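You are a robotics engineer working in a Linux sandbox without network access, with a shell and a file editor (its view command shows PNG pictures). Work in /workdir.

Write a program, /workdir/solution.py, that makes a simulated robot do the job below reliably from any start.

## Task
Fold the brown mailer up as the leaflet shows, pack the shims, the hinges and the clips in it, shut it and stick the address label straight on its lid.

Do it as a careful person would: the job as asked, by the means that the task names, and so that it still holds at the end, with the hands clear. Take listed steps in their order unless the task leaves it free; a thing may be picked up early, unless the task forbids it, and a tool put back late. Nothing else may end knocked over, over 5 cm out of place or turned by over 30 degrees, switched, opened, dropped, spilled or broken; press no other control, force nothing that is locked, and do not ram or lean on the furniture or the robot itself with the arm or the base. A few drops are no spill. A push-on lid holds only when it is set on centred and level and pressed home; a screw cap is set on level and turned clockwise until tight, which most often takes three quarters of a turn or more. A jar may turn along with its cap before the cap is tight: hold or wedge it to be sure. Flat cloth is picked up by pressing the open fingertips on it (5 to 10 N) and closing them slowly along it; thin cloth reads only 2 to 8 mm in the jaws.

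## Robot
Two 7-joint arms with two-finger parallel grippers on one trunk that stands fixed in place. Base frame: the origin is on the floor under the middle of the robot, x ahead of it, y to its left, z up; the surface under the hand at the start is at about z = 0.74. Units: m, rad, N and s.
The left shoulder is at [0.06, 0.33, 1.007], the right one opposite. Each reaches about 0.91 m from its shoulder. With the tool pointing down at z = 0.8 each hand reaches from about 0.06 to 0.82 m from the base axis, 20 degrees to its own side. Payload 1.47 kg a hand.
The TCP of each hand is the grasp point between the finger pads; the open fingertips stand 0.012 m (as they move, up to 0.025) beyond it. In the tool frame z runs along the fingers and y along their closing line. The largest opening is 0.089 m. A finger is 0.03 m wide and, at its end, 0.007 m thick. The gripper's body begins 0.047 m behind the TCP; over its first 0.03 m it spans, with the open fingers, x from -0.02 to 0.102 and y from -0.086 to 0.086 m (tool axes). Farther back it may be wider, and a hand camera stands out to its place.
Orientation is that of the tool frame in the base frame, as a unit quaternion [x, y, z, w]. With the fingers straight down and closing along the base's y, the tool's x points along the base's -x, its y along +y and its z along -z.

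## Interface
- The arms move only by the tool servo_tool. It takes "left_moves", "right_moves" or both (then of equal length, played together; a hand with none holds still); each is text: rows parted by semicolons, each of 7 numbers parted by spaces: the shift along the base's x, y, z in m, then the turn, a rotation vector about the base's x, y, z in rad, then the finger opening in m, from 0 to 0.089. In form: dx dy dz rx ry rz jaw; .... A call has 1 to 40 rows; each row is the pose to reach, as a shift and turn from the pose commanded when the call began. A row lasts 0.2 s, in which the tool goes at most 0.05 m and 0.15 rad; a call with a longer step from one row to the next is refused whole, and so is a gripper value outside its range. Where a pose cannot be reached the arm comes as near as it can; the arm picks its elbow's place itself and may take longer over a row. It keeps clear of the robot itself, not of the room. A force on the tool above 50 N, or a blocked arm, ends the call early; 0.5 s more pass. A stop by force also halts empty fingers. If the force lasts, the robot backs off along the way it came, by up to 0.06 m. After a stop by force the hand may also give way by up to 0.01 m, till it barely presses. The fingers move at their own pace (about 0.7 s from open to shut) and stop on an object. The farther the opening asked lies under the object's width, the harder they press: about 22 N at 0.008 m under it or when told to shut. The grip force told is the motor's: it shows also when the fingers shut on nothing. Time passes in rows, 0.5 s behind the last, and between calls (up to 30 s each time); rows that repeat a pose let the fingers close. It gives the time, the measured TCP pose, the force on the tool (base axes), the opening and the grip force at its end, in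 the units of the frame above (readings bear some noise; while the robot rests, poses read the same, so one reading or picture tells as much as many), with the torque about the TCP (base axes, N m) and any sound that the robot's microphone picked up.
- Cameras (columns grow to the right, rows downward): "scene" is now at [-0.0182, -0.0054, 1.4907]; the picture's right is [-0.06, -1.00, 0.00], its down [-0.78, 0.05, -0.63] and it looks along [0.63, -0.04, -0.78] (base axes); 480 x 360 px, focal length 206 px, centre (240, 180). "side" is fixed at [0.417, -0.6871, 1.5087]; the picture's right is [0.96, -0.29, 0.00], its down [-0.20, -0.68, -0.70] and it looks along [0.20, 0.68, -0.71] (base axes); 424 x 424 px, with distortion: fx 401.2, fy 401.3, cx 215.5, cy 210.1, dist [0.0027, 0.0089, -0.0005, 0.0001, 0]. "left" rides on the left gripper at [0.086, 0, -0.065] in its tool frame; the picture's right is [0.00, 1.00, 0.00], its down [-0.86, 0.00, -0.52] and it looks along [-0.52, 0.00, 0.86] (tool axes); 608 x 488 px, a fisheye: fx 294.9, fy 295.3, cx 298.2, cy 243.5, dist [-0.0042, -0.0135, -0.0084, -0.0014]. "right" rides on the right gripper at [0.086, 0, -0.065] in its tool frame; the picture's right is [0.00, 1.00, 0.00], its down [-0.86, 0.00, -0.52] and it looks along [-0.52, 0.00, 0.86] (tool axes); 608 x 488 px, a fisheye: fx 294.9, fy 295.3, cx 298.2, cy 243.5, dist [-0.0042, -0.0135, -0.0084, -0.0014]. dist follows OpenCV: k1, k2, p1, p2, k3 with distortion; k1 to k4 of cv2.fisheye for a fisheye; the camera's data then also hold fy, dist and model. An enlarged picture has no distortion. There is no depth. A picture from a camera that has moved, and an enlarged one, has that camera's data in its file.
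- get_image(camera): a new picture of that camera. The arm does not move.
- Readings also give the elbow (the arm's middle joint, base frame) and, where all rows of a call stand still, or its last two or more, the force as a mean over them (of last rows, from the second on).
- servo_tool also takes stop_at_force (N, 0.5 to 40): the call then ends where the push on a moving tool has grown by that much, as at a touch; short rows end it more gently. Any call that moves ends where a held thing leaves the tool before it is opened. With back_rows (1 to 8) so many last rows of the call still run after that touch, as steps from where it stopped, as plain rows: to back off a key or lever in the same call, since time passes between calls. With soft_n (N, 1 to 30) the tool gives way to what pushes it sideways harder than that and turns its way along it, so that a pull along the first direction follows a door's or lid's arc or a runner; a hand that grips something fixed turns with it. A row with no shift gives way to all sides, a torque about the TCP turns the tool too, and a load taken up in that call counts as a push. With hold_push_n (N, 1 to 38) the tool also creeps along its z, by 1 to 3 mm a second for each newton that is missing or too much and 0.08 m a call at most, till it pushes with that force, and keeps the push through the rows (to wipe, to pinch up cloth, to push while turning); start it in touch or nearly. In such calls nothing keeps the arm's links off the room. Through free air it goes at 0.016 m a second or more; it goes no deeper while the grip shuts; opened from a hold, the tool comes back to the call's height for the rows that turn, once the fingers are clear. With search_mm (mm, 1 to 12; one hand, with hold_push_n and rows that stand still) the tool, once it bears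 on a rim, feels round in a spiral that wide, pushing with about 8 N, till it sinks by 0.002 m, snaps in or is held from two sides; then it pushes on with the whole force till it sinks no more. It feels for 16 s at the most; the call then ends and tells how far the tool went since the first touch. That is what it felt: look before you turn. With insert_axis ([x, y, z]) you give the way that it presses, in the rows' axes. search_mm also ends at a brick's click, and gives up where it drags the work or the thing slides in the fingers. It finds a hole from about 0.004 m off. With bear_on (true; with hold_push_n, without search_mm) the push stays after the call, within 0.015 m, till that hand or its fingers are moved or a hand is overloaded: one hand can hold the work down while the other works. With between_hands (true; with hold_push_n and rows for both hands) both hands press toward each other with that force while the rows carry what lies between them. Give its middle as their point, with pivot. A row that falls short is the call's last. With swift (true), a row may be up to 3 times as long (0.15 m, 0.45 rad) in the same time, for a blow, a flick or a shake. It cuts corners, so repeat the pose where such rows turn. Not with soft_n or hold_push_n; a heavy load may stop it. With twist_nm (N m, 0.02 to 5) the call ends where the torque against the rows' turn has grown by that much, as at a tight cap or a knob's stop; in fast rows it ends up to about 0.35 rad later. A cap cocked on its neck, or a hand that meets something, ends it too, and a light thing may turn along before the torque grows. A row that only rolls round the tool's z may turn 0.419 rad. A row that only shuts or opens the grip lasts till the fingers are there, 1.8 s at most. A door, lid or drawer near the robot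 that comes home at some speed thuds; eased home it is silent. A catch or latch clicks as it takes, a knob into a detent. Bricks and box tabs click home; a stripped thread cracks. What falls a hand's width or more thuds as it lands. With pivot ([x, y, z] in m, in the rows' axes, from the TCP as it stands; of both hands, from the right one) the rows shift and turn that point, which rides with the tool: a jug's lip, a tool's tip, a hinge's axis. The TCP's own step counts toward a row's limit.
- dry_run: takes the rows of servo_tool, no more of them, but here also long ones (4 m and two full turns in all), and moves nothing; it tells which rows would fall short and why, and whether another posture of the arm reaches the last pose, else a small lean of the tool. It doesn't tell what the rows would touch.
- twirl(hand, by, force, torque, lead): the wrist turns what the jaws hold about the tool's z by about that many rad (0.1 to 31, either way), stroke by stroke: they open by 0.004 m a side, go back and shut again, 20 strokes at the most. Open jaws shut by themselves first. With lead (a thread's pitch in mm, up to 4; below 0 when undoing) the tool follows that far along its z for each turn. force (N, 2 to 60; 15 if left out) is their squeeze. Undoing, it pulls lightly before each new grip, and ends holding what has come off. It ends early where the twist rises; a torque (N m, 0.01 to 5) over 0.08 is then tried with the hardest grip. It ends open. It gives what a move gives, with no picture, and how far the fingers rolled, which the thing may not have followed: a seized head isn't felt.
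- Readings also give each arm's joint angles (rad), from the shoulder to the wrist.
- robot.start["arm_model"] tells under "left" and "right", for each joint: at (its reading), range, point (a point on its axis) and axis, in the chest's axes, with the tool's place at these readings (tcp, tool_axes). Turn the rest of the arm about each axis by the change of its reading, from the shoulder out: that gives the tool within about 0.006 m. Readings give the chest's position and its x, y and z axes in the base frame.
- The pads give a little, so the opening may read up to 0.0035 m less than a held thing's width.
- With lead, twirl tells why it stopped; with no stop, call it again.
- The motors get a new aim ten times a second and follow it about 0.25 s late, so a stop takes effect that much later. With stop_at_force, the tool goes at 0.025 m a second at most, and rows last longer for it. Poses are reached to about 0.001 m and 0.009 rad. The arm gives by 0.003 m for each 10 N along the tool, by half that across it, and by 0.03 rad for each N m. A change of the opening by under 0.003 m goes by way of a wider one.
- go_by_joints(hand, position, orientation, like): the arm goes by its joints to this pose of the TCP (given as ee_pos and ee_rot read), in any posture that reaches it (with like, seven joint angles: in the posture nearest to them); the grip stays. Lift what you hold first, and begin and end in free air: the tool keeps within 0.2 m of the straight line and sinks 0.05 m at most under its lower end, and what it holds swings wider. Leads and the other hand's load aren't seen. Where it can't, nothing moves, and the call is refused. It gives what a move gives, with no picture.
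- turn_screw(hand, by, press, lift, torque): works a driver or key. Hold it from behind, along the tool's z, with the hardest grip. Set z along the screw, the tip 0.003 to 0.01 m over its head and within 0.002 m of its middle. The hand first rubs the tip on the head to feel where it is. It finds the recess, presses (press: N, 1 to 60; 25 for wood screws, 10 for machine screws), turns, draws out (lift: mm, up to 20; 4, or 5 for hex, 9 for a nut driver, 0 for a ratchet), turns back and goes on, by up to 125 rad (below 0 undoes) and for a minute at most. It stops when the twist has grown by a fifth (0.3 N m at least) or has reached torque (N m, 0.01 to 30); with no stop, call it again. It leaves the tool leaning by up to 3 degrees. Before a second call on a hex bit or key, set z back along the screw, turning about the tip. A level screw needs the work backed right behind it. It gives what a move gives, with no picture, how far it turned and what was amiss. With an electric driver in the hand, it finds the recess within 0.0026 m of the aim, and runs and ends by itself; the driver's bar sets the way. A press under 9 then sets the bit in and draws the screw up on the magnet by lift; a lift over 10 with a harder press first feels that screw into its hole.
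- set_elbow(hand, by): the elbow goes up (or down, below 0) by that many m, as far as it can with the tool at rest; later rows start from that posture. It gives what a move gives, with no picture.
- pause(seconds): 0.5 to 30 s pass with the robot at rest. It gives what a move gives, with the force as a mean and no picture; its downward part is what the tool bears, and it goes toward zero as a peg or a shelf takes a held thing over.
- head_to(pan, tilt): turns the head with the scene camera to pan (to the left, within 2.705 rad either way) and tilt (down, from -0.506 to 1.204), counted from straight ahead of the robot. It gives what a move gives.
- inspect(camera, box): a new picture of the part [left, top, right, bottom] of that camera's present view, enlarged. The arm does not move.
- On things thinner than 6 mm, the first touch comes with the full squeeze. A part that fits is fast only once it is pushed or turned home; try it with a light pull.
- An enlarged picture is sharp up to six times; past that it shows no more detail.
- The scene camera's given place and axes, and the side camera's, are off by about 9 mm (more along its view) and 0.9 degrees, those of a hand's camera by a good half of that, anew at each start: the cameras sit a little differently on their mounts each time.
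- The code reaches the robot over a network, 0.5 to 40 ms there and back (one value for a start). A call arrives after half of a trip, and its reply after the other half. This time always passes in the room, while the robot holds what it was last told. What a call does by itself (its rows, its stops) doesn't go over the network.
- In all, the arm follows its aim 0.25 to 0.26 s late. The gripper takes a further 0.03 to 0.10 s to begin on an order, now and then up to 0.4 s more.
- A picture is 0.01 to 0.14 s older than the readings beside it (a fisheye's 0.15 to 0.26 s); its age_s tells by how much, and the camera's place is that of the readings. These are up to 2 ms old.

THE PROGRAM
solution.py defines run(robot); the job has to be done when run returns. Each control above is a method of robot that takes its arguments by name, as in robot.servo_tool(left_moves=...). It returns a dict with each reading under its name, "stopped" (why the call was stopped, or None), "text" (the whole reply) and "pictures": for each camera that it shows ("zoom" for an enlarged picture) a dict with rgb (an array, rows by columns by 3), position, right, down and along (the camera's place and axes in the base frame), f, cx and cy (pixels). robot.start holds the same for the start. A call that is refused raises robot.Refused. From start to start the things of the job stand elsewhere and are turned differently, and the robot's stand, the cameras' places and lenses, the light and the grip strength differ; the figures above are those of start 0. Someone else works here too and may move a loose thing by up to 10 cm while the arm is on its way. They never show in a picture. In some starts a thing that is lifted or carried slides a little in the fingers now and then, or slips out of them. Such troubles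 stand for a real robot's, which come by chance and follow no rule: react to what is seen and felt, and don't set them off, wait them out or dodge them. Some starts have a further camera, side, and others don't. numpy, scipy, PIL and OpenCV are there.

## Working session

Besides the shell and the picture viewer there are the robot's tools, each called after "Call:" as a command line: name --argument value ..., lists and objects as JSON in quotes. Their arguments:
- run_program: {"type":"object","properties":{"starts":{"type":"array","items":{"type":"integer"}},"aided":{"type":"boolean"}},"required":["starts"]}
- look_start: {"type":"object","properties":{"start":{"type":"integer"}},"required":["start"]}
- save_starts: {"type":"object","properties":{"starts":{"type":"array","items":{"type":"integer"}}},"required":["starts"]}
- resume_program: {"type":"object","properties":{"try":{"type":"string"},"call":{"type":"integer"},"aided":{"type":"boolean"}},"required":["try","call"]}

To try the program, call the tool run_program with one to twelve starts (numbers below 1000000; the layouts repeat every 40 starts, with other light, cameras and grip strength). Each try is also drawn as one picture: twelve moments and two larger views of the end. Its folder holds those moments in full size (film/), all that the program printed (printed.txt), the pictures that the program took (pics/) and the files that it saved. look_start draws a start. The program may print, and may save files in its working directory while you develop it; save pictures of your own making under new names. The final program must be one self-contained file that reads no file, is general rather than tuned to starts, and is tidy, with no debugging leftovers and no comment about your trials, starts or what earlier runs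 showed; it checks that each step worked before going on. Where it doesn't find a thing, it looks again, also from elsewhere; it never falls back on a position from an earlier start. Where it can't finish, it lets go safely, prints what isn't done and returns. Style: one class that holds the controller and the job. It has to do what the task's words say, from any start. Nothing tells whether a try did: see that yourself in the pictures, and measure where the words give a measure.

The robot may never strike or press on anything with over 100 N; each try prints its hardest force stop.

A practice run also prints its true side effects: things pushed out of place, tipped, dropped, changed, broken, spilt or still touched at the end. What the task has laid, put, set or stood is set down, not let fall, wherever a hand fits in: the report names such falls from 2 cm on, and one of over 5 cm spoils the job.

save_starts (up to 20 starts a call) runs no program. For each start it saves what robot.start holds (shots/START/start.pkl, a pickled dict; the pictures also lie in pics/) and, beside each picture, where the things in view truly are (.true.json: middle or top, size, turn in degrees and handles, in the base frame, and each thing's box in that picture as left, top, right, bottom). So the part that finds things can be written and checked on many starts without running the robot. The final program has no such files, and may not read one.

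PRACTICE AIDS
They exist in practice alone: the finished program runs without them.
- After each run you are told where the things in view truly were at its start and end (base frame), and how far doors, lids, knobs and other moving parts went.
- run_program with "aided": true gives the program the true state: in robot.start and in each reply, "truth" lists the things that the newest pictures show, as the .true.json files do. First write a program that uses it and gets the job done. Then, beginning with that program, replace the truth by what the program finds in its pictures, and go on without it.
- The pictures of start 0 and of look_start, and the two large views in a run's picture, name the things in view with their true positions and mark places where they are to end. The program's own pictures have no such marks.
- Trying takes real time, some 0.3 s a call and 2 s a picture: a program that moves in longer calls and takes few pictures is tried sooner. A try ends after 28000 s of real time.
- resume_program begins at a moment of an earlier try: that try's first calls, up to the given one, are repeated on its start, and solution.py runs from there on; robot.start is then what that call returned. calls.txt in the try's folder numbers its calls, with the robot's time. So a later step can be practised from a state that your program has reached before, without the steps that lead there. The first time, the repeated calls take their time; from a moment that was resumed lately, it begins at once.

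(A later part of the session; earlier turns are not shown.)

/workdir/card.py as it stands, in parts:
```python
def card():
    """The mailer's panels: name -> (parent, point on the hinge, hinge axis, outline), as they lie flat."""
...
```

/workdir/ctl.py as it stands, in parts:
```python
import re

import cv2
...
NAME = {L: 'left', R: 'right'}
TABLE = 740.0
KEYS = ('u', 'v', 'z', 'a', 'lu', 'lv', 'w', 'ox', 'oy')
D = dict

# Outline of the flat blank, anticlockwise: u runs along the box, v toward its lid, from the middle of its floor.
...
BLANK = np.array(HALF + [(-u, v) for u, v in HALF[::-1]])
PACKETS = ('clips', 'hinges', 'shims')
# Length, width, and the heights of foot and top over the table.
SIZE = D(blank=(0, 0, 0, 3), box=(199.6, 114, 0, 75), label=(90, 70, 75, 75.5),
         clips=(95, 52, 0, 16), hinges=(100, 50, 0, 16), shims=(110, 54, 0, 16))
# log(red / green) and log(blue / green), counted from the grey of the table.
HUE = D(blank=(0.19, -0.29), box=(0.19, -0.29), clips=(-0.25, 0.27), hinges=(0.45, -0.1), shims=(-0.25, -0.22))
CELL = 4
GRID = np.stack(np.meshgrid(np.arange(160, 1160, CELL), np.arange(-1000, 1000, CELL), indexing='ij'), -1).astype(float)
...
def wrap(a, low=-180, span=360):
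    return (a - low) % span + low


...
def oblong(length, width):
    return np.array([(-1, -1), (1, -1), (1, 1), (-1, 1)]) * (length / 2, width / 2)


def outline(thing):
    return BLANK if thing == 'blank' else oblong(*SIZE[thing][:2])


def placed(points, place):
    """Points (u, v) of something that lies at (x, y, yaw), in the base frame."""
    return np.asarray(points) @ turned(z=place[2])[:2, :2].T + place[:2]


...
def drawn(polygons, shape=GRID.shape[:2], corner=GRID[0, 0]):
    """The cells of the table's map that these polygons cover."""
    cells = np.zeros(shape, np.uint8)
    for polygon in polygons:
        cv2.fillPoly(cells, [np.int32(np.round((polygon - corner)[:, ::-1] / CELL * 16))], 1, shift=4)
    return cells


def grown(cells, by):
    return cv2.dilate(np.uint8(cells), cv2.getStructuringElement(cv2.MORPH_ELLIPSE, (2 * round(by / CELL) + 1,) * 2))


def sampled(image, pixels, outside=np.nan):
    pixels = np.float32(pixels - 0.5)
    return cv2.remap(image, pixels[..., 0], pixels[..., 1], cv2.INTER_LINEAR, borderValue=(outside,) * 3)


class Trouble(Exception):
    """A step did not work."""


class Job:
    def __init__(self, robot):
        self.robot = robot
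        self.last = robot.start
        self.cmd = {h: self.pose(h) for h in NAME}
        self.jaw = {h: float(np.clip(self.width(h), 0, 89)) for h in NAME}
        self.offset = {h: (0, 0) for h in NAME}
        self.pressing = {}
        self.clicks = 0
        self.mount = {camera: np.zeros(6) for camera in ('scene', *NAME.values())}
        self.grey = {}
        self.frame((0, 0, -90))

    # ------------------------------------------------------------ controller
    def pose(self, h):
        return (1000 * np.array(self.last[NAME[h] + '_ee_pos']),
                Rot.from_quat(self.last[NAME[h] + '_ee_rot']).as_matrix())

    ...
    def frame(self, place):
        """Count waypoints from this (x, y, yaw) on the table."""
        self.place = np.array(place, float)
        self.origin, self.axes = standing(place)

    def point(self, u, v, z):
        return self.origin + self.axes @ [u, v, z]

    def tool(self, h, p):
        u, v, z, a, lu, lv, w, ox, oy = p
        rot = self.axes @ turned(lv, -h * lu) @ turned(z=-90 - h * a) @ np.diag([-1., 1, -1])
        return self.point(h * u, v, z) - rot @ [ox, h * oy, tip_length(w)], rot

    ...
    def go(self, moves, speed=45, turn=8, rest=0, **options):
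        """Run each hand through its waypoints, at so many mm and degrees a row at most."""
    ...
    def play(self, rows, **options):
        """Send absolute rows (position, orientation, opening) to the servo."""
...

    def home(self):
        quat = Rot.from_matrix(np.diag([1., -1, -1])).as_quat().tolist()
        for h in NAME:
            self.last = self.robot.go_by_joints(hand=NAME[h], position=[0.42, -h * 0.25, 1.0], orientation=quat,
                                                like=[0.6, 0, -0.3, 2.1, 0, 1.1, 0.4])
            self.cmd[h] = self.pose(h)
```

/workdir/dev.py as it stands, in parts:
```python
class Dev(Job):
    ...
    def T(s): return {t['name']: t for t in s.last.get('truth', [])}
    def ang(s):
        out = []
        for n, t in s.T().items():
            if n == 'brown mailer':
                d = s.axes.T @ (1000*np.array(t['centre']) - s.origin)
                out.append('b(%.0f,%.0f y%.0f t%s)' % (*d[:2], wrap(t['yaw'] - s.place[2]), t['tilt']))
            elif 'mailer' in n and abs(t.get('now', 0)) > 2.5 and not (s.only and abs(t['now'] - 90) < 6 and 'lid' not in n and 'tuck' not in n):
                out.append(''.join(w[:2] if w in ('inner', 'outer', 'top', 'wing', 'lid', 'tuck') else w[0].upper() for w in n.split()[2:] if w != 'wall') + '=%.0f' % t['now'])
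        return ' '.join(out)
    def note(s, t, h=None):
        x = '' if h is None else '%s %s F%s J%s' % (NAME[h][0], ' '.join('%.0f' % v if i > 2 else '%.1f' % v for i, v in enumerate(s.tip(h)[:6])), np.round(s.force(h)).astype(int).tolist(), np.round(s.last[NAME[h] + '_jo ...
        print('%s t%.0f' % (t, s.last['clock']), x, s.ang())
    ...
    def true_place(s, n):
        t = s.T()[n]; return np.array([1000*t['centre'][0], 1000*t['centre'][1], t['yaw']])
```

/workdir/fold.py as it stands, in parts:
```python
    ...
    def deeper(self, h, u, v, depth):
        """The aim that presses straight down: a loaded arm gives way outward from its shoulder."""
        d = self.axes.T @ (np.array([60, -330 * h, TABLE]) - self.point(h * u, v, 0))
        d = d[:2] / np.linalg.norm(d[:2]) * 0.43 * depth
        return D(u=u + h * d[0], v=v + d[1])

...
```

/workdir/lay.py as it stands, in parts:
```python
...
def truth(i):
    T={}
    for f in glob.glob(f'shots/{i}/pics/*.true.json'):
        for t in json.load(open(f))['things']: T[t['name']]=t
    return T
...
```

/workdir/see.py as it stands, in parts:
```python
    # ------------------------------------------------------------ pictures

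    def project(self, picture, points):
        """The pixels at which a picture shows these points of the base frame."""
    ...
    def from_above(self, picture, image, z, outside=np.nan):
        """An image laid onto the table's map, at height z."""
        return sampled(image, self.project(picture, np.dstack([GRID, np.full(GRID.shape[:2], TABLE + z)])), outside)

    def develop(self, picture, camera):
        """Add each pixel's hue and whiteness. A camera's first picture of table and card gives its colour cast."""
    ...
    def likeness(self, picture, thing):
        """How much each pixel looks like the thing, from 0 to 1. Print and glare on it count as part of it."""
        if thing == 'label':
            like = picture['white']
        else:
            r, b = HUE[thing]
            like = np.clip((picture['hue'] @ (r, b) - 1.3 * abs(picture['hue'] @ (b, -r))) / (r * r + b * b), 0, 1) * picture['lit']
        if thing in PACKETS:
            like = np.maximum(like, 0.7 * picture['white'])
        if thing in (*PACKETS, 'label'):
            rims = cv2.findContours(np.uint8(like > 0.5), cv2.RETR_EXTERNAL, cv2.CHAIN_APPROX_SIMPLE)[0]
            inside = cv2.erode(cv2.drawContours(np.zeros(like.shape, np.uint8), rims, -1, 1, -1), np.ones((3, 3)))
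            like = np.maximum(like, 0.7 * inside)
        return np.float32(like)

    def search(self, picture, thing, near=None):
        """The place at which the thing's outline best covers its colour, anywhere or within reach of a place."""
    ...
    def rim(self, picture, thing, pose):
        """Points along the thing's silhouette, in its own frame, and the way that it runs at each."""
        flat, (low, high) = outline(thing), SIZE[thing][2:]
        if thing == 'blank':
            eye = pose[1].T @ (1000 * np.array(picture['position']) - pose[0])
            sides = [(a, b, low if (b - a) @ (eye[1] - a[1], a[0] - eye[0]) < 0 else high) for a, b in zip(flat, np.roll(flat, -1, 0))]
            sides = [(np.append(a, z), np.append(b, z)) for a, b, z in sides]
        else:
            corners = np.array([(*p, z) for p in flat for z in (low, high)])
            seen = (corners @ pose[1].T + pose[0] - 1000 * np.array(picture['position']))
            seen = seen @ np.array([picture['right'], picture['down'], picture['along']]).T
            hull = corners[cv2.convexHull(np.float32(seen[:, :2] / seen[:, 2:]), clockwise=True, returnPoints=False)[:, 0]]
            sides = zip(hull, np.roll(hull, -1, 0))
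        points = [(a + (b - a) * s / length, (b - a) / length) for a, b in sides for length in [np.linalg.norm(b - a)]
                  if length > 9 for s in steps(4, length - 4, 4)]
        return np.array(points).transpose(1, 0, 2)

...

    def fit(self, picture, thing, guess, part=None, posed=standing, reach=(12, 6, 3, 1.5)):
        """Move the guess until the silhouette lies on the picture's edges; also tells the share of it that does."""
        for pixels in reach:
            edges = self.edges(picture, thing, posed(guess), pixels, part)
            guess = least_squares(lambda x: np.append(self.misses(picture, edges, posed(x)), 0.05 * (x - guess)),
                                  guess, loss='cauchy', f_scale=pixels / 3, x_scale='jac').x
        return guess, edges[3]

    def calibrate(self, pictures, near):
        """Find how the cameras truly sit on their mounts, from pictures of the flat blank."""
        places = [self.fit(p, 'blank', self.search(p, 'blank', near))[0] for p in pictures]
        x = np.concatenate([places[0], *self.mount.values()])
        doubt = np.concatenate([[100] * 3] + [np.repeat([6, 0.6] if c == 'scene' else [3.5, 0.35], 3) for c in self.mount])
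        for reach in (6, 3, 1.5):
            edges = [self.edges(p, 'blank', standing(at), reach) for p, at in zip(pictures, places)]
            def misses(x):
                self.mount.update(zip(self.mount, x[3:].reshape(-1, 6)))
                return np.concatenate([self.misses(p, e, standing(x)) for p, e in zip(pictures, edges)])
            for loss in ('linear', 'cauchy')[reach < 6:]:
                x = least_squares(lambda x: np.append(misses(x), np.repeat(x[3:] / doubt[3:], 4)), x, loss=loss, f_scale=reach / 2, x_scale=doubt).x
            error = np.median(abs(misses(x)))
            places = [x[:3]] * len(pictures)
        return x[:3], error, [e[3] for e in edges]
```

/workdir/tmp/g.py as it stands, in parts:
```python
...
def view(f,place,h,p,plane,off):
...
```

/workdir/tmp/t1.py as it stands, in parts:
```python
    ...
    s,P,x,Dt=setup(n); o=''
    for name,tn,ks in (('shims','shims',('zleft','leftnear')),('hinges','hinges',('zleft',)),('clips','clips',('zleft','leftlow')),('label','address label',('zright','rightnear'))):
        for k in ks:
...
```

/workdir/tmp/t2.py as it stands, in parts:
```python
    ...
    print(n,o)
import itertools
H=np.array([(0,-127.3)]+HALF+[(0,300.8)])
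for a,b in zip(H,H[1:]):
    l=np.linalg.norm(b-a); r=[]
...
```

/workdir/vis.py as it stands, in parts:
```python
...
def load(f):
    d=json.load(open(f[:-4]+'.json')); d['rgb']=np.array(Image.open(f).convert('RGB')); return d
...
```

View /workdir/tmp/m.png

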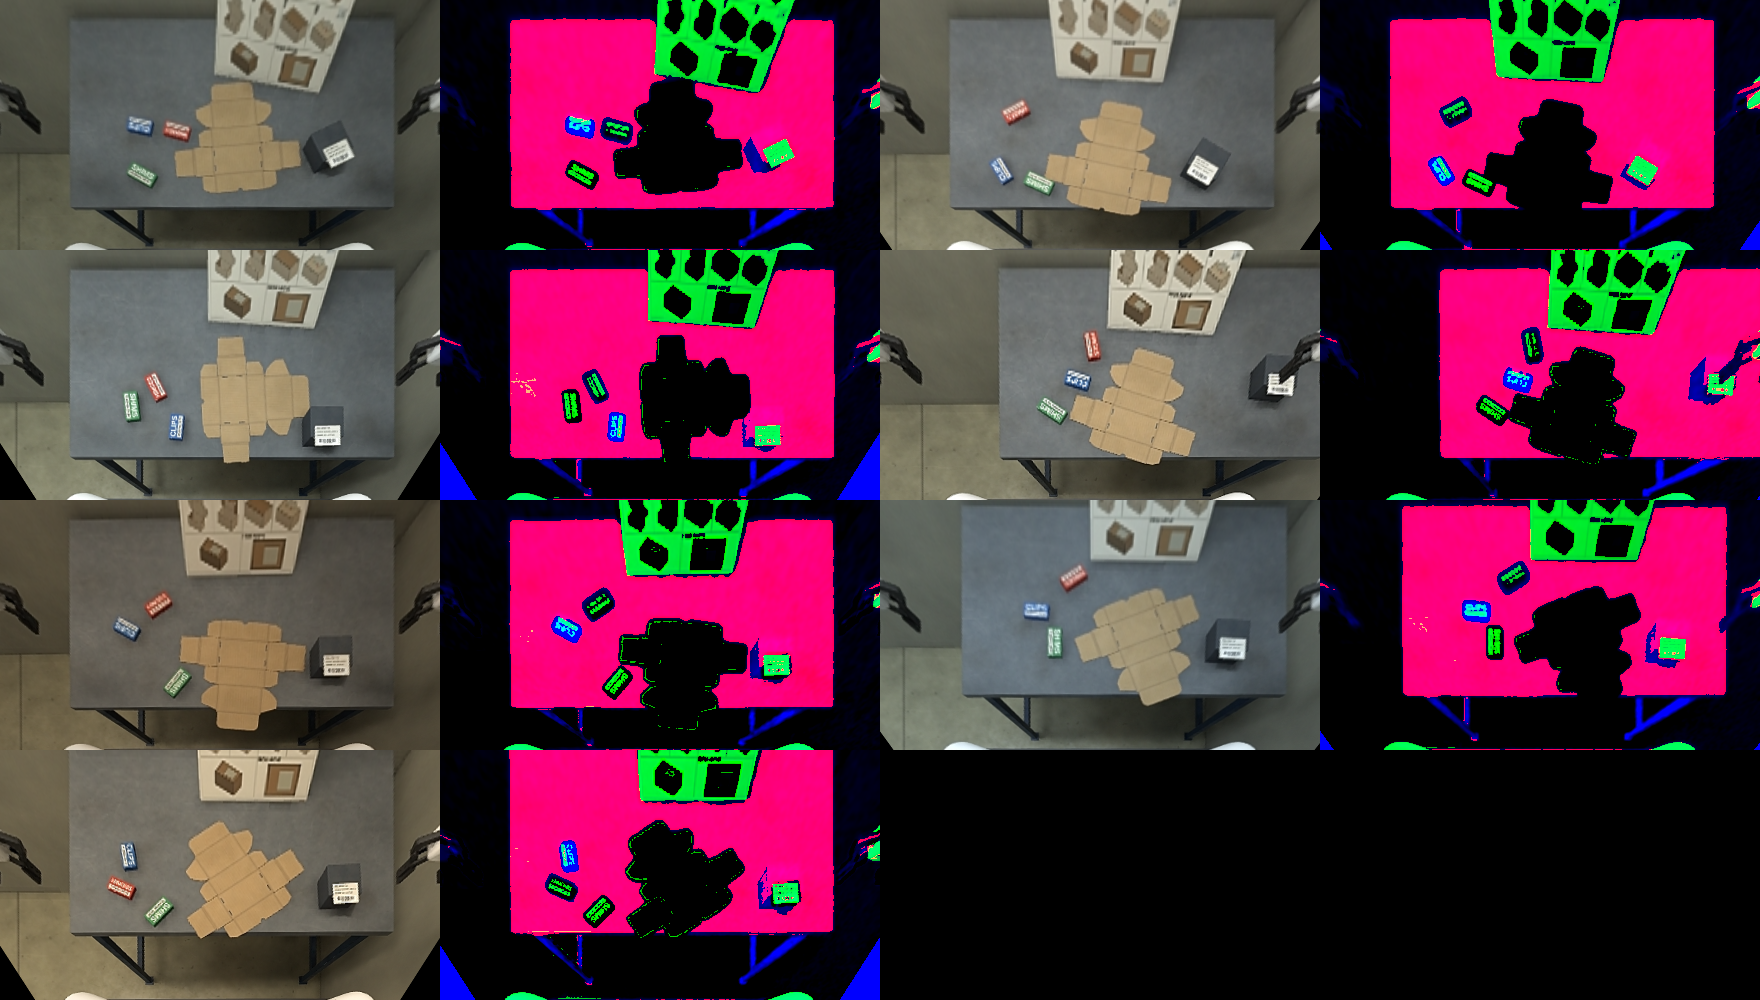

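```bash
cd /workdir
python3 - <<'EOF'
s=open('ctl.py').read()
s=s.replace("import re\n","import itertools\nimport re\n")
s=s.replace('''PACKETS = ('clips', 'hinges', 'shims')''','''OUTLINE = D(blank=BLANK, strips=BLANK[abs(BLANK[:, 1]) < 57])
# The room that the hands need round the blank while they fold it.
ZONE = np.array([(-280, -150), (280, -150), (325, -60), (325, 60), (280, 150), (170, 235), (95, 315), (-95, 315), (-215, 290),
                 (-215, 215), (-280, 150), (-325, 60), (-325, -60)])
NOTCH = np.array([154, 72.3])
PACKETS = ('shims', 'hinges', 'clips')''')
s=s.replace("SIZE = D(blank=(0, 0, 0, 3), box","SIZE = D(blank=(0, 0, 0, 3), strips=(0, 0, 0, 3), box")
s=s.replace("HUE = D(blank=(0.19, -0.29), box=(0.19, -0.29), clips","HUE = D(card=(0.19, -0.29), clips")
s=s.replace("return BLANK if thing == 'blank' else oblong(*SIZE[thing][:2])","return OUTLINE.get(thing, oblong(*SIZE[thing][:2]))")
s=s.replace("TABLE = 740.0\n","TABLE = 740.0\nSHOULDER = {L: np.array([60, 330]), R: np.array([60, -330])}\nREACH = 715\n")
s=s.replace('''def sampled(''','''def clearance(cells):
    """Distance of every cell of the map from the nearest of these cells."""
    return CELL * cv2.distanceTransform(np.uint8(cells == 0), cv2.DIST_L2, 5)


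def lookup(cells, points):
    index = np.clip(np.round((points - GRID[0, 0]) / CELL).astype(int), 0, np.array(cells.shape) - 1)
    return cells[index[..., 0], index[..., 1]]


def largest(cells):
    """The convex hull of the largest patch on the map."""
    rims = cv2.findContours(cv2.morphologyEx(np.uint8(cells), cv2.MORPH_OPEN, np.ones((3, 3))), cv2.RETR_EXTERNAL, cv2.CHAIN_APPROX_SIMPLE)[0]
    return cv2.convexHull(max(rims, key=cv2.contourArea))[:, 0, ::-1] * CELL + GRID[0, 0]


def apart(a, b):
    """How far two places differ, in mm; a degree counts as 2 mm."""
    return np.hypot(np.linalg.norm(a[:2] - b[:2]), 2 * wrap(a[2] - b[2], -90, 180))


def sampled(''')
s=s.replace('''class Trouble(Exception):
    """A step did not work."""


''','').replace('Trouble','RuntimeError')
s=s.replace("        self.grey = {}\n","        self.grey = {}\n        self.at = {}\n")
a=s.index("    def home(self):")
s=s[:a]+'''    def swing(self, h, position, rot, like):
        """Go to a pose by the joints, in the posture nearest to the one given."""
        self.last = self.robot.go_by_joints(hand=NAME[h], position=(np.array(position) / 1000).tolist(),
                                            orientation=Rot.from_matrix(rot).as_quat().tolist(), like=like)
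        self.cmd[h] = self.pose(h)

    def aside(self, hands=(L, R), x=300):
        """Raise the hands and take them out of the scene camera's view."""
        self.go({h: D(z=max(self.tip(h)[2], 230)) for h in hands})
        for h in hands:
            if np.linalg.norm(self.pose(h)[0] - (x, -540 * h, 1050)) > 20:
                self.swing(h, (x, -540 * h, 1050), np.diag([1., -1, -1]), [-0.6 * h, 0, 0, 1.6, 0, 1.6, -0.6 * h])

'''
open('ctl.py','w').write(s)
s=open('see.py').read()
s=s.replace("r, b = HUE[thing]","r, b = HUE.get(thing, HUE['card'])").replace("        if thing == 'blank':\n            eye","        if thing in OUTLINE:\n            eye")
s=s.replace('''    def fit(self, picture, thing, guess, part=None, posed=standing, reach=(12, 6, 3, 1.5)):''','''    def fit(self, picture, thing, guess, part=None, posed=standing):''').replace("for pixels in reach:","for pixels in (16, 8, 4, 2):")
s=s.replace("return x[:3], error, [e[3] for e in edges]","return x[:3], error")
s+='''    def look(self, camera, place=None, span=700):
        """A new picture; from the scene camera also one enlarged to so many mm round a place."""
        if place is None:
            self.last = self.robot.pause(seconds=0.5)
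            return self.develop(self.robot.get_image(camera=camera)['pictures'][camera], camera)
        middle = np.array([place[0], place[1], TABLE + 30])
        pixel, beside = self.project(self.view, np.array([middle, middle + np.multiply(self.view['right'], span / 2)]))
        half, size = (beside - pixel)[0] * np.array([1, 0.75]), self.view['rgb'].shape[1::-1]
        pixel = np.clip(pixel, half, size - half)
        box = np.round([*pixel - half, *pixel + half]).astype(int).tolist()
        return self.develop(self.robot.inspect(camera=camera, box=box)['pictures']['zoom'], camera)

    def spot(self, thing, camera='scene', least=0.7):
        """Look for a thing round its last place, and note where it is if it is seen."""
        near = self.at[thing]
        if camera == 'scene':
            picture = self.look(camera, placed((0, 85), near), 720) if thing == 'blank' else self.look(camera, near, 460)
        else:
            picture = self.look(camera)
        place, share = self.fit(picture, thing, self.search(picture, thing, near))
        self.seen(thing, place, share)
        if share > least:
            self.at[thing] = place
        return share > least

    def find(self, thing, hands=(L, R)):
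        """Search the whole table for a thing; where it doesn't show, move the arms and search again."""
        for x in (300, 420, 200):
            self.aside(hands, x)
            if x != 300 or self.last['clock'] != self.view['clock']:
                self.overview()
            self.at[thing] = self.search(self.view, thing)
            if self.spot(thing, least=0.6 if thing == 'blank' else 0.75):
                return
        raise RuntimeError('I cannot see the ' + thing)

    def overview(self):
        self.view = D(self.look('scene'), clock=self.last['clock'])

    def track(self, thing):
        """Set the frame anew on the mailer, which the work shifts a little; returns the picture."""
        for _ in range(2):
            picture = self.look('scene', self.at['mailer'], 620 if thing == 'strips' else 440)
            place, share = self.fit(picture, thing, self.at['mailer'])
            self.seen(thing, place, share)
            if share > 0.15:
                self.at['mailer'] = place
                self.frame(place)
                return picture
            free = [h for h in NAME if h not in self.pressing]
            self.go({h: [D(z=max(self.tip(h)[2], 200)), D(u=330, v=60)] for h in free})
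        raise RuntimeError('I cannot see the mailer')

    def card_at(self, picture, points):
        """The share of these points of the mailer's frame at which the picture shows card."""
        pixels = self.project(picture, np.array([self.point(*p) for p in points]))
        return np.mean(sampled(self.likeness(picture, 'card'), pixels[None], 0) > 0.5)

    def settle_in(self):
        """Map the table, and calibrate all cameras on the blank."""
        self.last = self.robot.head_to(pan=0, tilt=0.9)
        self.aside()
        self.overview()
        self.find('blank')
        pictures = [self.look('scene', placed((0, 85), self.at['blank']))]
        x, y = placed((0, 85), self.at['blank'])
        self.frame((min(x, 620), np.clip(y, -120, 120), -90))
        for a, u in ((50, 130), (-60, 170), (-160, 130)):
            self.go({h: D(u=u, v=0, z=240, a=a, lu=0, lv=0, w=89, ox=0, oy=0) for h in NAME})
            pictures += [self.look(camera) for camera in NAME.values()]
        self.at['blank'], error = self.calibrate(pictures, self.at['blank'])
        if error > 0.5:
            raise RuntimeError('the cameras disagree about the blank')
        hue = self.from_above(self.view, cv2.blur(self.view['hue'], (3, 3)), 0)
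        self.table = drawn([largest((abs(hue) < 0.06).all(-1))])
        self.leaflet = drawn([largest(self.table & (self.from_above(self.view, self.view['white'], 0) > 0.3))])

'''
open('see.py','w').write(s)
for f in ('fold.py','rest.py'):
    s=open(f).read().replace('Trouble','RuntimeError').replace("np.array([60, -330 * h, TABLE])","np.append(SHOULDER[h], TABLE)"); open(f,'w').write(s)
EOF
cat > move.py <<'EOF'
    # ------------------------------------------------------------ making room

    def fixtures(self):
        """The map's cells under the leaflet and the label's feeder."""
        return self.leaflet | drawn([placed(oblong(120, 118) + (0, 48), self.at['label'])])

    def covers(self, packets):
        return drawn([placed(outline(name), self.at[name]) for name in packets])

    def workplace(self):
        """Where to fold: square to the robot, as central as the table and what stands on it allow."""
        blocked, off = grown(self.fixtures(), 10), grown(self.table == 0, 25)
        spots = [np.array([x, y, np.degrees(np.arctan2(y, x)) - 90]) for x in range(440, 570, 10) for y in range(-60, 230, 10)]
        for place in sorted(spots, key=lambda p: np.hypot(2 * (p[0] - 490), p[1])):
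            if not (drawn([placed(ZONE, place)]) & blocked).any() and not (drawn([placed(oblong(500, 120), place)]) & off).any():
                return place
        raise RuntimeError('there is no room to fold the mailer')

    def route(self, start, goal):
        """A way to slide the blank (shift, turn about its middle, shift), as a list of places, and its first grip:
        the notch that the left hand takes, and how many of the places that grip serves."""
        room, inside = clearance(self.fixtures()), clearance(self.table == 0)
        hand_room = np.minimum(room, clearance(self.leaflet) - 55)
        packets = [clearance(self.covers([name])) for name in PACKETS]
        rim = np.concatenate([np.linspace(a, b, int(np.linalg.norm(b - a) / 15) + 1, False) for a, b in zip(BLANK, np.roll(BLANK, -1, 0))])
        notches = NOTCH * np.array([(-1, 1), (-1, -1), (1, 1), (1, -1)])
        first, last = placed((0, 85), start), placed((0, 85), goal)
        turn, best = wrap(goal[2] - start[2]), (np.inf, None)
        vias = [first] + [last + d for d in itertools.product(range(-80, 121, 40), range(-120, 121, 30))]
        for via, turn in itertools.product(vias, {turn, turn - 360 * np.sign(turn) * (abs(turn) > 120)}):
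            keys = np.array([(*first, 0), (*via, 0), (*via, turn), (*last, turn)]) + (0, 0, start[2])
            path = np.concatenate([np.linspace(a, b, int(np.linalg.norm((b - a) / (12, 12, 3))) + 1, False)
                                   for a, b in zip(keys, keys[1:])] + [keys[3:]])
            rots = Rot.from_euler('z', path[:, 2:], degrees=True).as_matrix()[:, :2, :2].transpose(0, 2, 1)
            path[:, :2] -= (0, 85) @ rots
            edge = rim @ rots + path[:, None, :2]
            gap = lookup(room, edge).min(1)
            fine = True
            tips = {h: -h * notches @ rots + path[:, None, :2] for h in NAME}
            for h, tip in tips.items():
                fine &= (lookup(hand_room, tip) > 55) & (lookup(inside, tip) > 35) & (np.linalg.norm(tip - SHOULDER[h], axis=-1) < REACH)
            fine &= tips[L][..., 1] - tips[R][..., 1] > 110
            grips, done = [], 0
            while done < len(path) - 1 and len(grips) < 5:
                serves = np.cumprod(fine[done:], 0).sum(0)
                grips.append((notches[serves.argmax()], serves.max()))
                done += max(serves.max() - 1, 0)
            cost = (len(path) + 15 * len(grips) + 0.1 * np.sum(np.maximum(20 - gap, 0) ** 2)
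                    + 12 * sum(lookup(cells, edge).min() < 14 for cells in packets))
            if done == len(path) - 1 and gap.min() >= min(gap[0], 8) and cost < best[0]:
                best = cost, (path, *grips[0])
        if best[1] is None:
            raise RuntimeError('there is no way to slide the blank into place')
        return best[1]

    def slide(self, path, notch):
        """Set a closed hand into two opposite notches of the blank, and carry it along the path between them."""
        self.frame(path[0])
        half = (path[-1][2] - path[0][2]) / 2
        turn = wrap(path[0][2] + 90)
        def at(h, z, off=0):
            u, v = (notch + off * np.sign(notch)) * (-1, -h)
            a = wrap(-h * (turn + half), -110, 180) + h * (turn + half)
            return D(u=u, v=v, z=z, a=a, lu=0, lv=0, w=0, ox=0, oy=0)
        self.go({h: [at(h, 170, 6), at(h, 45, 6)] for h in NAME})
        if not self.spot('blank', least=0.3) or apart(self.at['blank'], path[0]) > 4:
            return
        self.go({h: at(h, 6, 6) for h in NAME})
        self.go({h: [at(h, -1.8, 6), at(h, -1.8)] for h in NAME}, speed=2.5)
        self.note('notch', L)
        rows = {h: [] for h in NAME}
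        for place in path[1:]:
            self.frame(place)
            for h in NAME:
                rows[h].append((*self.tool(h, [at(h, -1.8)[k] for k in KEYS]), 0))
        self.play(rows)
        self.note('slid', R)
        self.go({h: [D(at(h, 1, 3), a=self.tip(h)[3]), D(z=60)] for h in NAME})

    def parking(self, name, busy):
        """The nearest free place for a packet outside the busy cells."""
        taken = grown(self.table == 0, 25) | grown(busy, 22) | grown(self.fixtures(), 70) | grown(self.covers(set(PACKETS) - {name}), 32)
        reach = np.linalg.norm(GRID - SHOULDER[L], axis=-1)
        options = []
        for yaw in (-90, -45, 0, 45):
            shape = drawn([placed(outline(name), np.array([0, 0, yaw]))], (41, 41), -20 * CELL)
            free = GRID[(cv2.dilate(taken, shape) == 0) & (reach > 300) & (reach < REACH - 25) & (GRID[..., 1] > 100)]
            options += [np.array([*free[i], yaw]) for i in np.argsort(np.linalg.norm(free - self.at[name][:2], axis=1))[:1]]
        if not options:
            raise RuntimeError('there is no room to lay the %s aside' % name)
        return min(options, key=lambda place: np.linalg.norm(place[:2] - self.at[name][:2]))

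    def arrange(self):
        """Lay aside the packets that are in the way, then slide the blank to the workplace."""
        self.find('label')
        goal, slid = self.workplace(), False
        for _ in range(14):
            for thing in ('blank', *PACKETS):
                self.find(thing)
            there = slid and np.linalg.norm((self.at['blank'] - goal)[:2]) < 8 and abs(wrap(self.at['blank'][2] - goal[2])) < 2
            path, notch, count = ([goal], None, 0) if there else self.route(self.at['blank'], goal)
            busy = drawn([placed(ZONE, goal)] + [placed(shape, p) for p in path for shape in (BLANK, oblong(*2 * NOTCH + 50))])
            near = grown(busy, 8)
            astray = [name for name in PACKETS if (self.covers([name]) & near).any()
                      or np.linalg.norm(self.at[name][:2] - SHOULDER[L]) > REACH]
            if astray:
                name = max(astray, key=lambda name: self.at[name][1])
                self.lay_aside(name, busy)
            elif there:
                self.at['mailer'] = self.at['blank']
                return
            else:
                self.slide(path[:count], notch)
                slid = True
        raise RuntimeError('the blank does not come into place')

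EOF
cat > tmp/t4.py <<'EOF'
import pickle,sys,time
exec(open('ctl.py').read()+open('see.py').read()+open('move.py').read()+open('dev.py').read())
import lay
np.set_printoptions(precision=0,suppress=True,linewidth=200)
class Sim(Dev):
    def find(s,t): pass
    def lay_aside(s,n,busy):
        p=s.parking(n,busy); s.log.append('%s>%s'%(n[0],p.astype(int).tolist())); s.draw([placed(outline(n),p)],(0,255,255)); s.at[n]=p
    def slide(s,path,notch):
        s.log.append('slide%d(%.0f)'%(len(path),path[-1][2]-path[0][2])); s.at['blank']=path[-1]; s.draw([placed(BLANK,p) for p in path[::4]],(120,120,120)); s.draw([np.array([placed(k*notch,p) for p in path]) for k in (1,-1)],(255,0,255),0)
    def draw(s,polys,c,closed=1): cv2.polylines(s.im,[np.int32((p-GRID[0,0])[:,::-1]/CELL) for p in polys],closed,c)
ims=[]
for i in map(int,sys.argv[1:]) if sys.argv[1:] else range(40):
    class Rb: start=pickle.load(open(f'shots/{i}/start.pkl','rb'))
    s=Sim(Rb); T=lay.truth(i); s.last={'truth':list(T.values())}; s.log=[]
    s.view=s.develop(Rb.start['pictures']['scene'],'scene'); s.im=s.from_above(s.view,s.view['rgb'],0,0)
    s.at={k:s.true_place(n) for k,n in dict(blank='brown mailer',label='address label',shims='shims',hinges='hinges',clips='clips').items()}
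    hue=s.from_above(s.view,cv2.blur(s.view['hue'],(3,3)),0); lum=s.from_above(s.view,s.view['white'],0)
    g=np.uint8((abs(hue)<0.06).all(-1)&(lum==0)&(GRID[...,0]>270)); g=cv2.morphologyEx(g,cv2.MORPH_OPEN,np.ones((7,7)))
    rows=np.where(g.sum(1)>60)[0]; e=GRID[rows[0],0,0]; cols=np.where(g[rows[0]:rows[0]+60].sum(0)>25)[0]; yl=GRID[0,cols[-1],1]
    s.table=drawn([np.array([(e,yl),(e+760,yl),(e+760,yl-1300),(e,yl-1300)])])
    s.leaflet=drawn([np.array([(e+510,yl-570),(e+800,yl-570),(e+800,yl-1000),(e+480,yl-1000)])])
    s.im[(grown(s.table,4)-s.table|grown(s.fixtures(),4)-s.fixtures())>0]=(255,0,0)
    t=time.time()
    try: s.arrange(); s.draw([placed(ZONE,s.at['mailer'])],(0,255,0))
    except RuntimeError as x: s.log.append('FAIL '+str(x))
    print(i,int(e),int(yl),s.at['blank'],*s.log,'%.0fs'%(time.time()-t))
    im=s.im[::-1,::-1][30:,60:-70].copy(); cv2.putText(im,str(i),(3,15),0,0.5,(255,255,0)); ims.append(im)
while len(ims)%5: ims.append(ims[0]*0)
cv2.imwrite('tmp/m.png',np.vstack([np.hstack(ims[k:k+5]) for k in range(0,len(ims),5)])[...,::-1])
EOF
python3 tmp/t4.py
```

```text
0 384 328 [518. -30. -86.] FAIL there is no room to lay the shims aside 0s
1 328 204 [ 441. -175.  -66.] FAIL there is no room to fold the mailer 0s
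2 312 400 [502.   4. -99.] FAIL there is no room to lay the shims aside 0s
3 424 628 [530.  40. -86.] h>[600, 444, -90] s>[512, 452, -90] slide7(-6) 0s
4 428 -200 [555. -30. -60.] FAIL there is no room to fold the mailer 0s
5 328 352 [462. -40. -90.] FAIL there is no room to lay the clips aside 0s
6 376 368 [ 554.  -75. -103.] FAIL there is no room to lay the clips aside 0s
7 332 436 [465.  26. -74.] s>[668, 384, 0] FAIL there is no room to lay the hinges aside 0s
8 364 300 [492. -65. -65.] FAIL there is no room to lay the clips aside 0s
9 316 564 [490.  10. -89.] c>[664, 336, -45] s>[452, 392, 0] h>[748, 372, -45] slide16(-4) 1s
10 400 568 [524. -39. -94.] FAIL there is no way to slide the blank into place 0s
11 368 404 [560.  43. -86.] FAIL there is no room to lay the shims aside 0s
12 312 336 [ 557.  -55. -177.] FAIL there is no room to lay the shims aside 0s
13 328 328 [ 459. -137. -117.] FAIL there is no room to lay the shims aside 0s
14 360 360 [478. -45. -93.] s>[736, 308, 0] FAIL there is no room to lay the clips aside 0s
15 320 244 [ 483. -174.  -58.] FAIL there is no room to lay the clips aside 0s
16 328 288 [540. -94.  85.] FAIL there is no room to lay the hinges aside 1s
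17 424 -204 [572.  43. -93.] FAIL there is no room to fold the mailer 0s
18 316 564 [490.  30. -86.] s>[440, 416, 0] h>[740, 316, 0] slide11(4) 1s
19 384 292 [471.  -8. -90.] FAIL there is no way to slide the blank into place 0s
20 316 300 [ 506. -119.  -85.] FAIL there is no room to lay the shims aside 0s
21 332 452 [490.   0. -90.] s>[468, 380, 0] c>[720, 304, 45] slide17(27) 1s
22 372 604 [667. -91.  94.] FAIL there is no way to slide the blank into place 1s
23 328 340 [429.  35. -90.] FAIL there is no way to slide the blank into place 0s
24 436 332 [ 579. -105.  -57.] FAIL there is no way to slide the blank into place 0s
25 308 332 [ 469.  -57. -103.] c>[748, 280, 0] FAIL there is no room to lay the shims aside 0s
26 372 252 [ 551. -129. -121.] FAIL there is no room to lay the shims aside 0s
27 352 372 [466. -85. -62.] FAIL there is no room to lay the hinges aside 0s
28 376 540 [490.  30. -86.] c>[452, 412, 0] h>[716, 336, 45] slide15(-22) 1s
29 352 352 [ 442.  -34. -101.] FAIL there is no room to lay the clips aside 0s
30 356 352 [ 504.   70. -114.] FAIL there is no room to lay the clips aside 0s
31 424 408 [504.  55. -89.] FAIL there is no way to slide the blank into place 0s
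32 328 -284 [ 468.  -67. -120.] FAIL there is no room to fold the mailer 0s
33 420 300 [ 598. -147.  -31.] FAIL there is no way to slide the blank into place 0s
34 312 440 [472.   8. -87.] FAIL there is no room to lay the shims aside 0s
35 332 300 [ 453. -132. -108.] FAIL there is no room to lay the shims aside 0s
36 340 -192 [ 441.   20. -103.] FAIL there is no room to fold the mailer 0s
37 384 268 [ 639. -150.  111.] FAIL there is no room to lay the clips aside 1s
38 384 624 [490.   0. -90.] h>[740, 440, 0] slide22(-48) 0s
39 328 308 [ 501. -113.  -60.] FAIL there is no room to fold the mailer 0s
```

View /workdir/tmp/m.png

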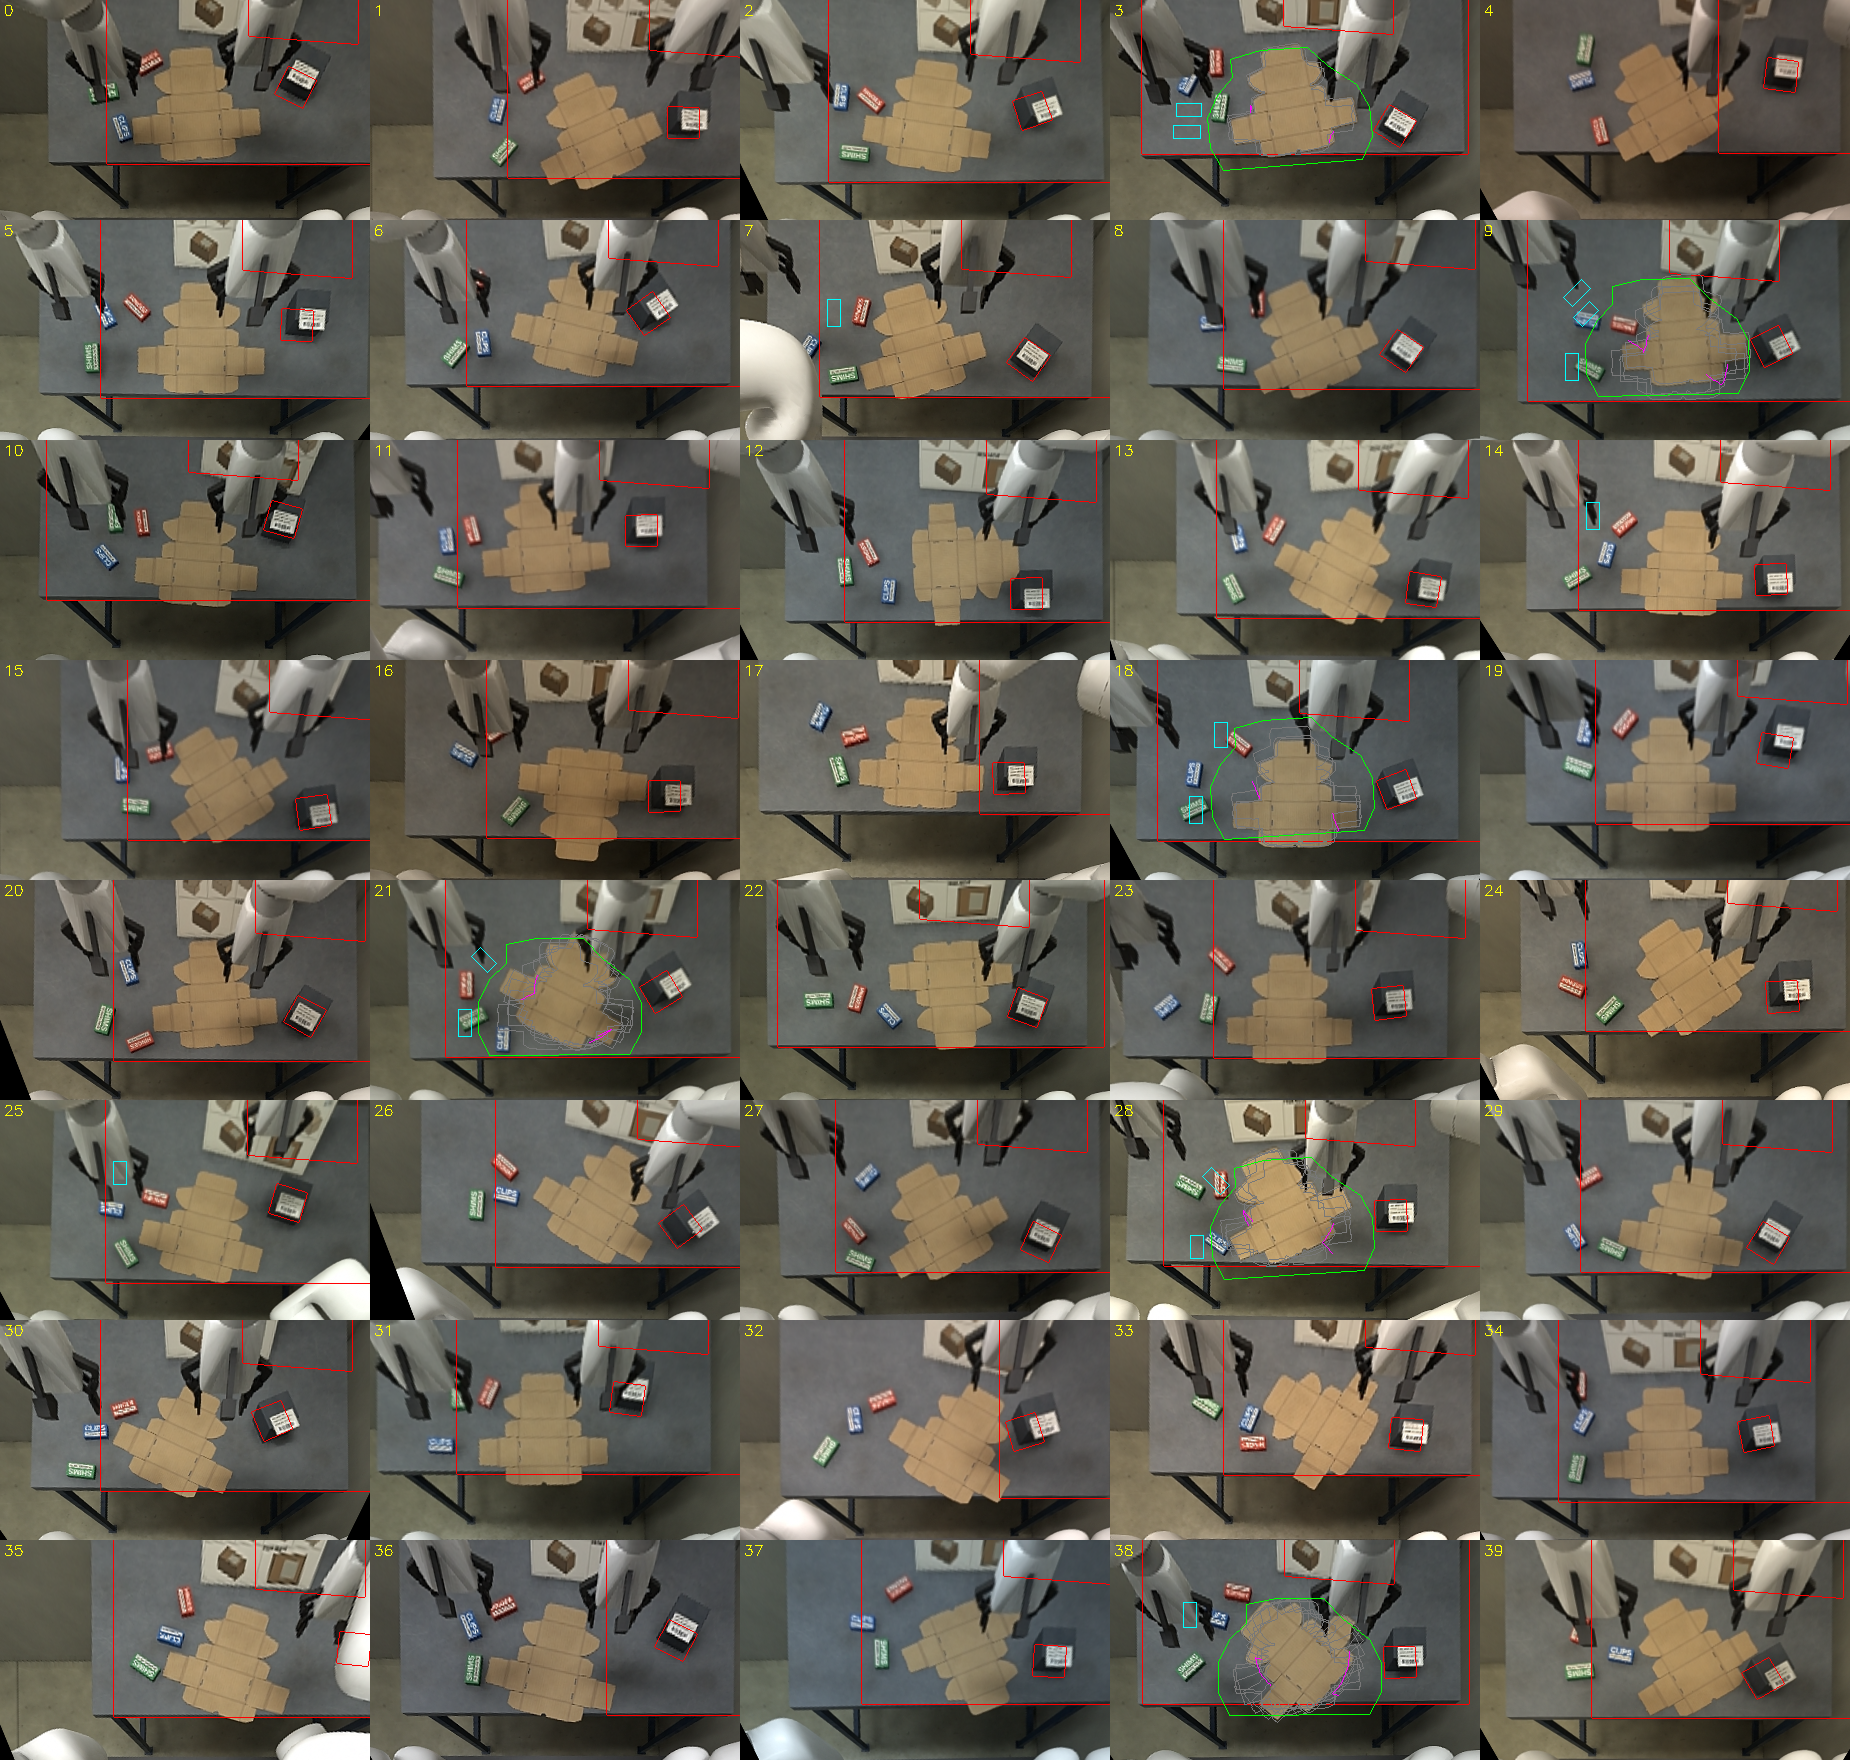

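```bash
cd /workdir && python3 - <<'EOF'
s=open('move.py').read()
s=s.replace("placed(oblong(500, 120), place)","placed(oblong(460, 170), place)").replace("lookup(inside, tip) > 35","lookup(inside, tip) > 22")
open('move.py','w').write(s)
s=open('tmp/t4.py').read()
a=s.index("    hue=s.from_above"); b=s.index("    s.table=")
s=s[:a]+'''    lg=np.log(np.float32(cv2.blur(s.im,(3,3)))+4); ch=lg[...,::2]-lg[...,1:2]; band=(abs(GRID-(480,0))<(40,520)).all(-1); w=ch[band][:,0]-ch[band][:,1]
    ref=np.median(ch[band][w<np.quantile(w,.35)],0); g=np.uint8((abs(ch-ref)<0.06).all(-1)&(GRID[...,0]>270)); g=cv2.morphologyEx(g,cv2.MORPH_OPEN,np.ones((5,5)))
    rows=np.where(g.sum(1)>90)[0]; e=GRID[rows[0],0,0]; cols=np.where(g[rows[0]:rows[0]+20].sum(0)>12)[0]; yl=GRID[0,cols[-1],1]
'''+s[b:]
s=s.replace("[(e+510,yl-570),(e+800,yl-570),(e+800,yl-1000),(e+480,yl-1000)]","[(e+520,yl-520),(e+800,yl-520),(e+800,yl-1000),(e+490,yl-1000)]")
open('tmp/t4.py','w').write(s)
EOF
python3 tmp/t4.py
```

```text
0 384 996 [500.   0. -90.] s>[656, 348, -45] c>[504, 376, 0] h>[748, 380, -45] slide7(-4) 1s
1 328 996 [ 441. -175.  -66.] FAIL there is no way to slide the blank into place 0s
2 296 996 [460.   0. -90.] s>[432, 380, 0] h>[548, 400, -90] slide16(9) 0s
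3 416 632 [540.  40. -86.] h>[600, 444, -90] s>[508, 448, -90] slide6(-6) 0s
4 428 616 [540.   0. -90.] c>[680, 360, -45] s>[744, 416, -45] h>[504, 376, 0] slide15(-30) 1s
5 324 996 [490.   0. -90.] c>[640, 352, -45] h>[712, 400, -45] slide8(0) 0s
6 376 612 [490.   0. -90.] c>[620, 380, -90] slide17(13) 0s
7 328 888 [490.  30. -86.] s>[408, 436, -45] h>[684, 336, -45] slide10(-12) 0s
8 364 996 [490.  20. -88.] c>[640, 368, -45] s>[452, 404, 0] h>[748, 380, -45] slide14(-23) 1s
9 312 604 [490.  10. -89.] c>[664, 336, -45] s>[452, 392, 0] h>[748, 372, -45] slide16(-4) 1s
10 400 600 [510.   0. -90.] c>[588, 376, 0] s>[744, 304, -45] h>[728, 424, 0] slide8(4) 1s
11 272 996 [560.  43. -86.] FAIL there is no room to fold the mailer 0s
12 312 572 [ 557.  -55. -177.] FAIL there is no way to slide the blank into place 0s
13 328 996 [ 459. -137. -117.] FAIL there is no way to slide the blank into place 0s
14 272 996 [478. -45. -93.] FAIL there is no room to fold the mailer 0s
15 316 996 [480.   0. -90.] c>[664, 320, -45] s>[452, 380, 0] h>[704, 400, -45] slide24(-32) 1s
16 324 616 [490.   0. -90.] h>[748, 280, 0] s>[420, 380, 0] slide39(-83) slide37(-92) 2s
17 428 676 [572.  43. -93.] FAIL there is no room to fold the mailer 0s
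18 316 648 [490.  30. -86.] s>[440, 416, 0] h>[740, 316, 0] slide11(4) 0s
19 384 568 [471.  -8. -90.] FAIL there is no way to slide the blank into place 0s
20 272 996 [ 506. -119.  -85.] FAIL there is no room to fold the mailer 0s
21 328 996 [490.   0. -90.] s>[468, 380, 0] c>[400, 468, 0] slide17(27) 0s
22 272 996 [667. -91.  94.] FAIL there is no room to fold the mailer 0s
23 324 996 [480.  40. -85.] s>[436, 424, 0] h>[708, 344, 0] slide9(5) 0s
24 432 588 [540.   0. -90.] h>[596, 400, -90] s>[504, 408, -90] slide20(-33) 1s
25 272 996 [ 469.  -57. -103.] FAIL there is no room to fold the mailer 0s
26 272 996 [ 551. -129. -121.] FAIL there is no room to fold the mailer 0s
27 340 996 [490.   0. -90.] h>[496, 376, 0] s>[420, 456, 45] c>[704, 296, -45] slide17(-28) 1s
28 376 688 [500.  30. -87.] c>[448, 408, 0] h>[720, 340, 45] slide15(-23) 0s
29 344 996 [490.  30. -86.] c>[468, 412, 0] s>[584, 436, -90] slide16(15) 0s
30 272 996 [ 504.   70. -114.] FAIL there is no room to fold the mailer 0s
31 424 724 [504.  55. -89.] FAIL there is no room to fold the mailer 0s
32 328 592 [490.  10. -89.] c>[660, 340, -45] h>[748, 372, -45] slide24(31) 1s
33 420 596 [530.   0. -90.] c>[560, 376, 0] h>[540, 464, 0] slide29(-59) 1s
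34 308 996 [470.  40. -85.] s>[440, 424, 0] c>[624, 380, -45] slide6(2) 1s
35 328 996 [ 453. -132. -108.] FAIL there is no way to slide the blank into place 0s
36 336 996 [490.   0. -90.] c>[660, 332, -45] s>[488, 380, 0] h>[720, 392, -45] slide11(13) 1s
37 372 556 [490.   0. 270.] c>[700, 296, -45] s>[576, 380, 0] h>[748, 368, -45] slide32(74) slide41(85) 2s
38 380 996 [490.   0. -90.] h>[740, 440, 0] slide22(-48) 0s
39 328 648 [490.  50. -84.] s>[504, 436, 0] h>[676, 364, -45] c>[744, 416, -45] slide22(-24) 1s
```

```bash
cd /workdir && python3 - <<'EOF'
s=open('tmp/t4.py').read()
a=s.index("    lg=np.log"); b=s.index("    s.table=")
s=s[:a]+'''    e=[384,328,312,424,428,328,376,332,364,316,400,368,312,328,360,320,328,424,316,384,316,332,372,328,436,308,372,352,376,352,356,424,328,420,312,332,340,384,384,328][i]
    yl=[568,512,608,640,624,600,620,640,608,608,604,612,580,496,580,520,624,688,652,576,628,580,648,604,600,552,504,600,700,604,640,728,600,600,644,396,648,560,672,652][i]
'''+s[b:]
s=s.replace("    print(i,int(e)","    if 'FAIL' in s.log[-1] or len(s.log)>4 or sys.argv[1:]: print(i,int(e)")
open('tmp/t4.py','w').write(s)
EOF
python3 tmp/t4.py
```

```text
12 312 580 [ 557.  -55. -177.] FAIL there is no way to slide the blank into place 0s
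17 424 688 [572.  43. -93.] FAIL there is no room to fold the mailer 0s
19 384 576 [471.  -8. -90.] FAIL there is no way to slide the blank into place 0s
31 424 728 [504.  55. -89.] FAIL there is no room to fold the mailer 0s
35 332 396 [ 453. -132. -108.] s>[680, 312, -45] FAIL there is no room to lay the clips aside 0s
37 384 560 [ 639. -150.  111.] FAIL there is no way to slide the blank into place 0s
```

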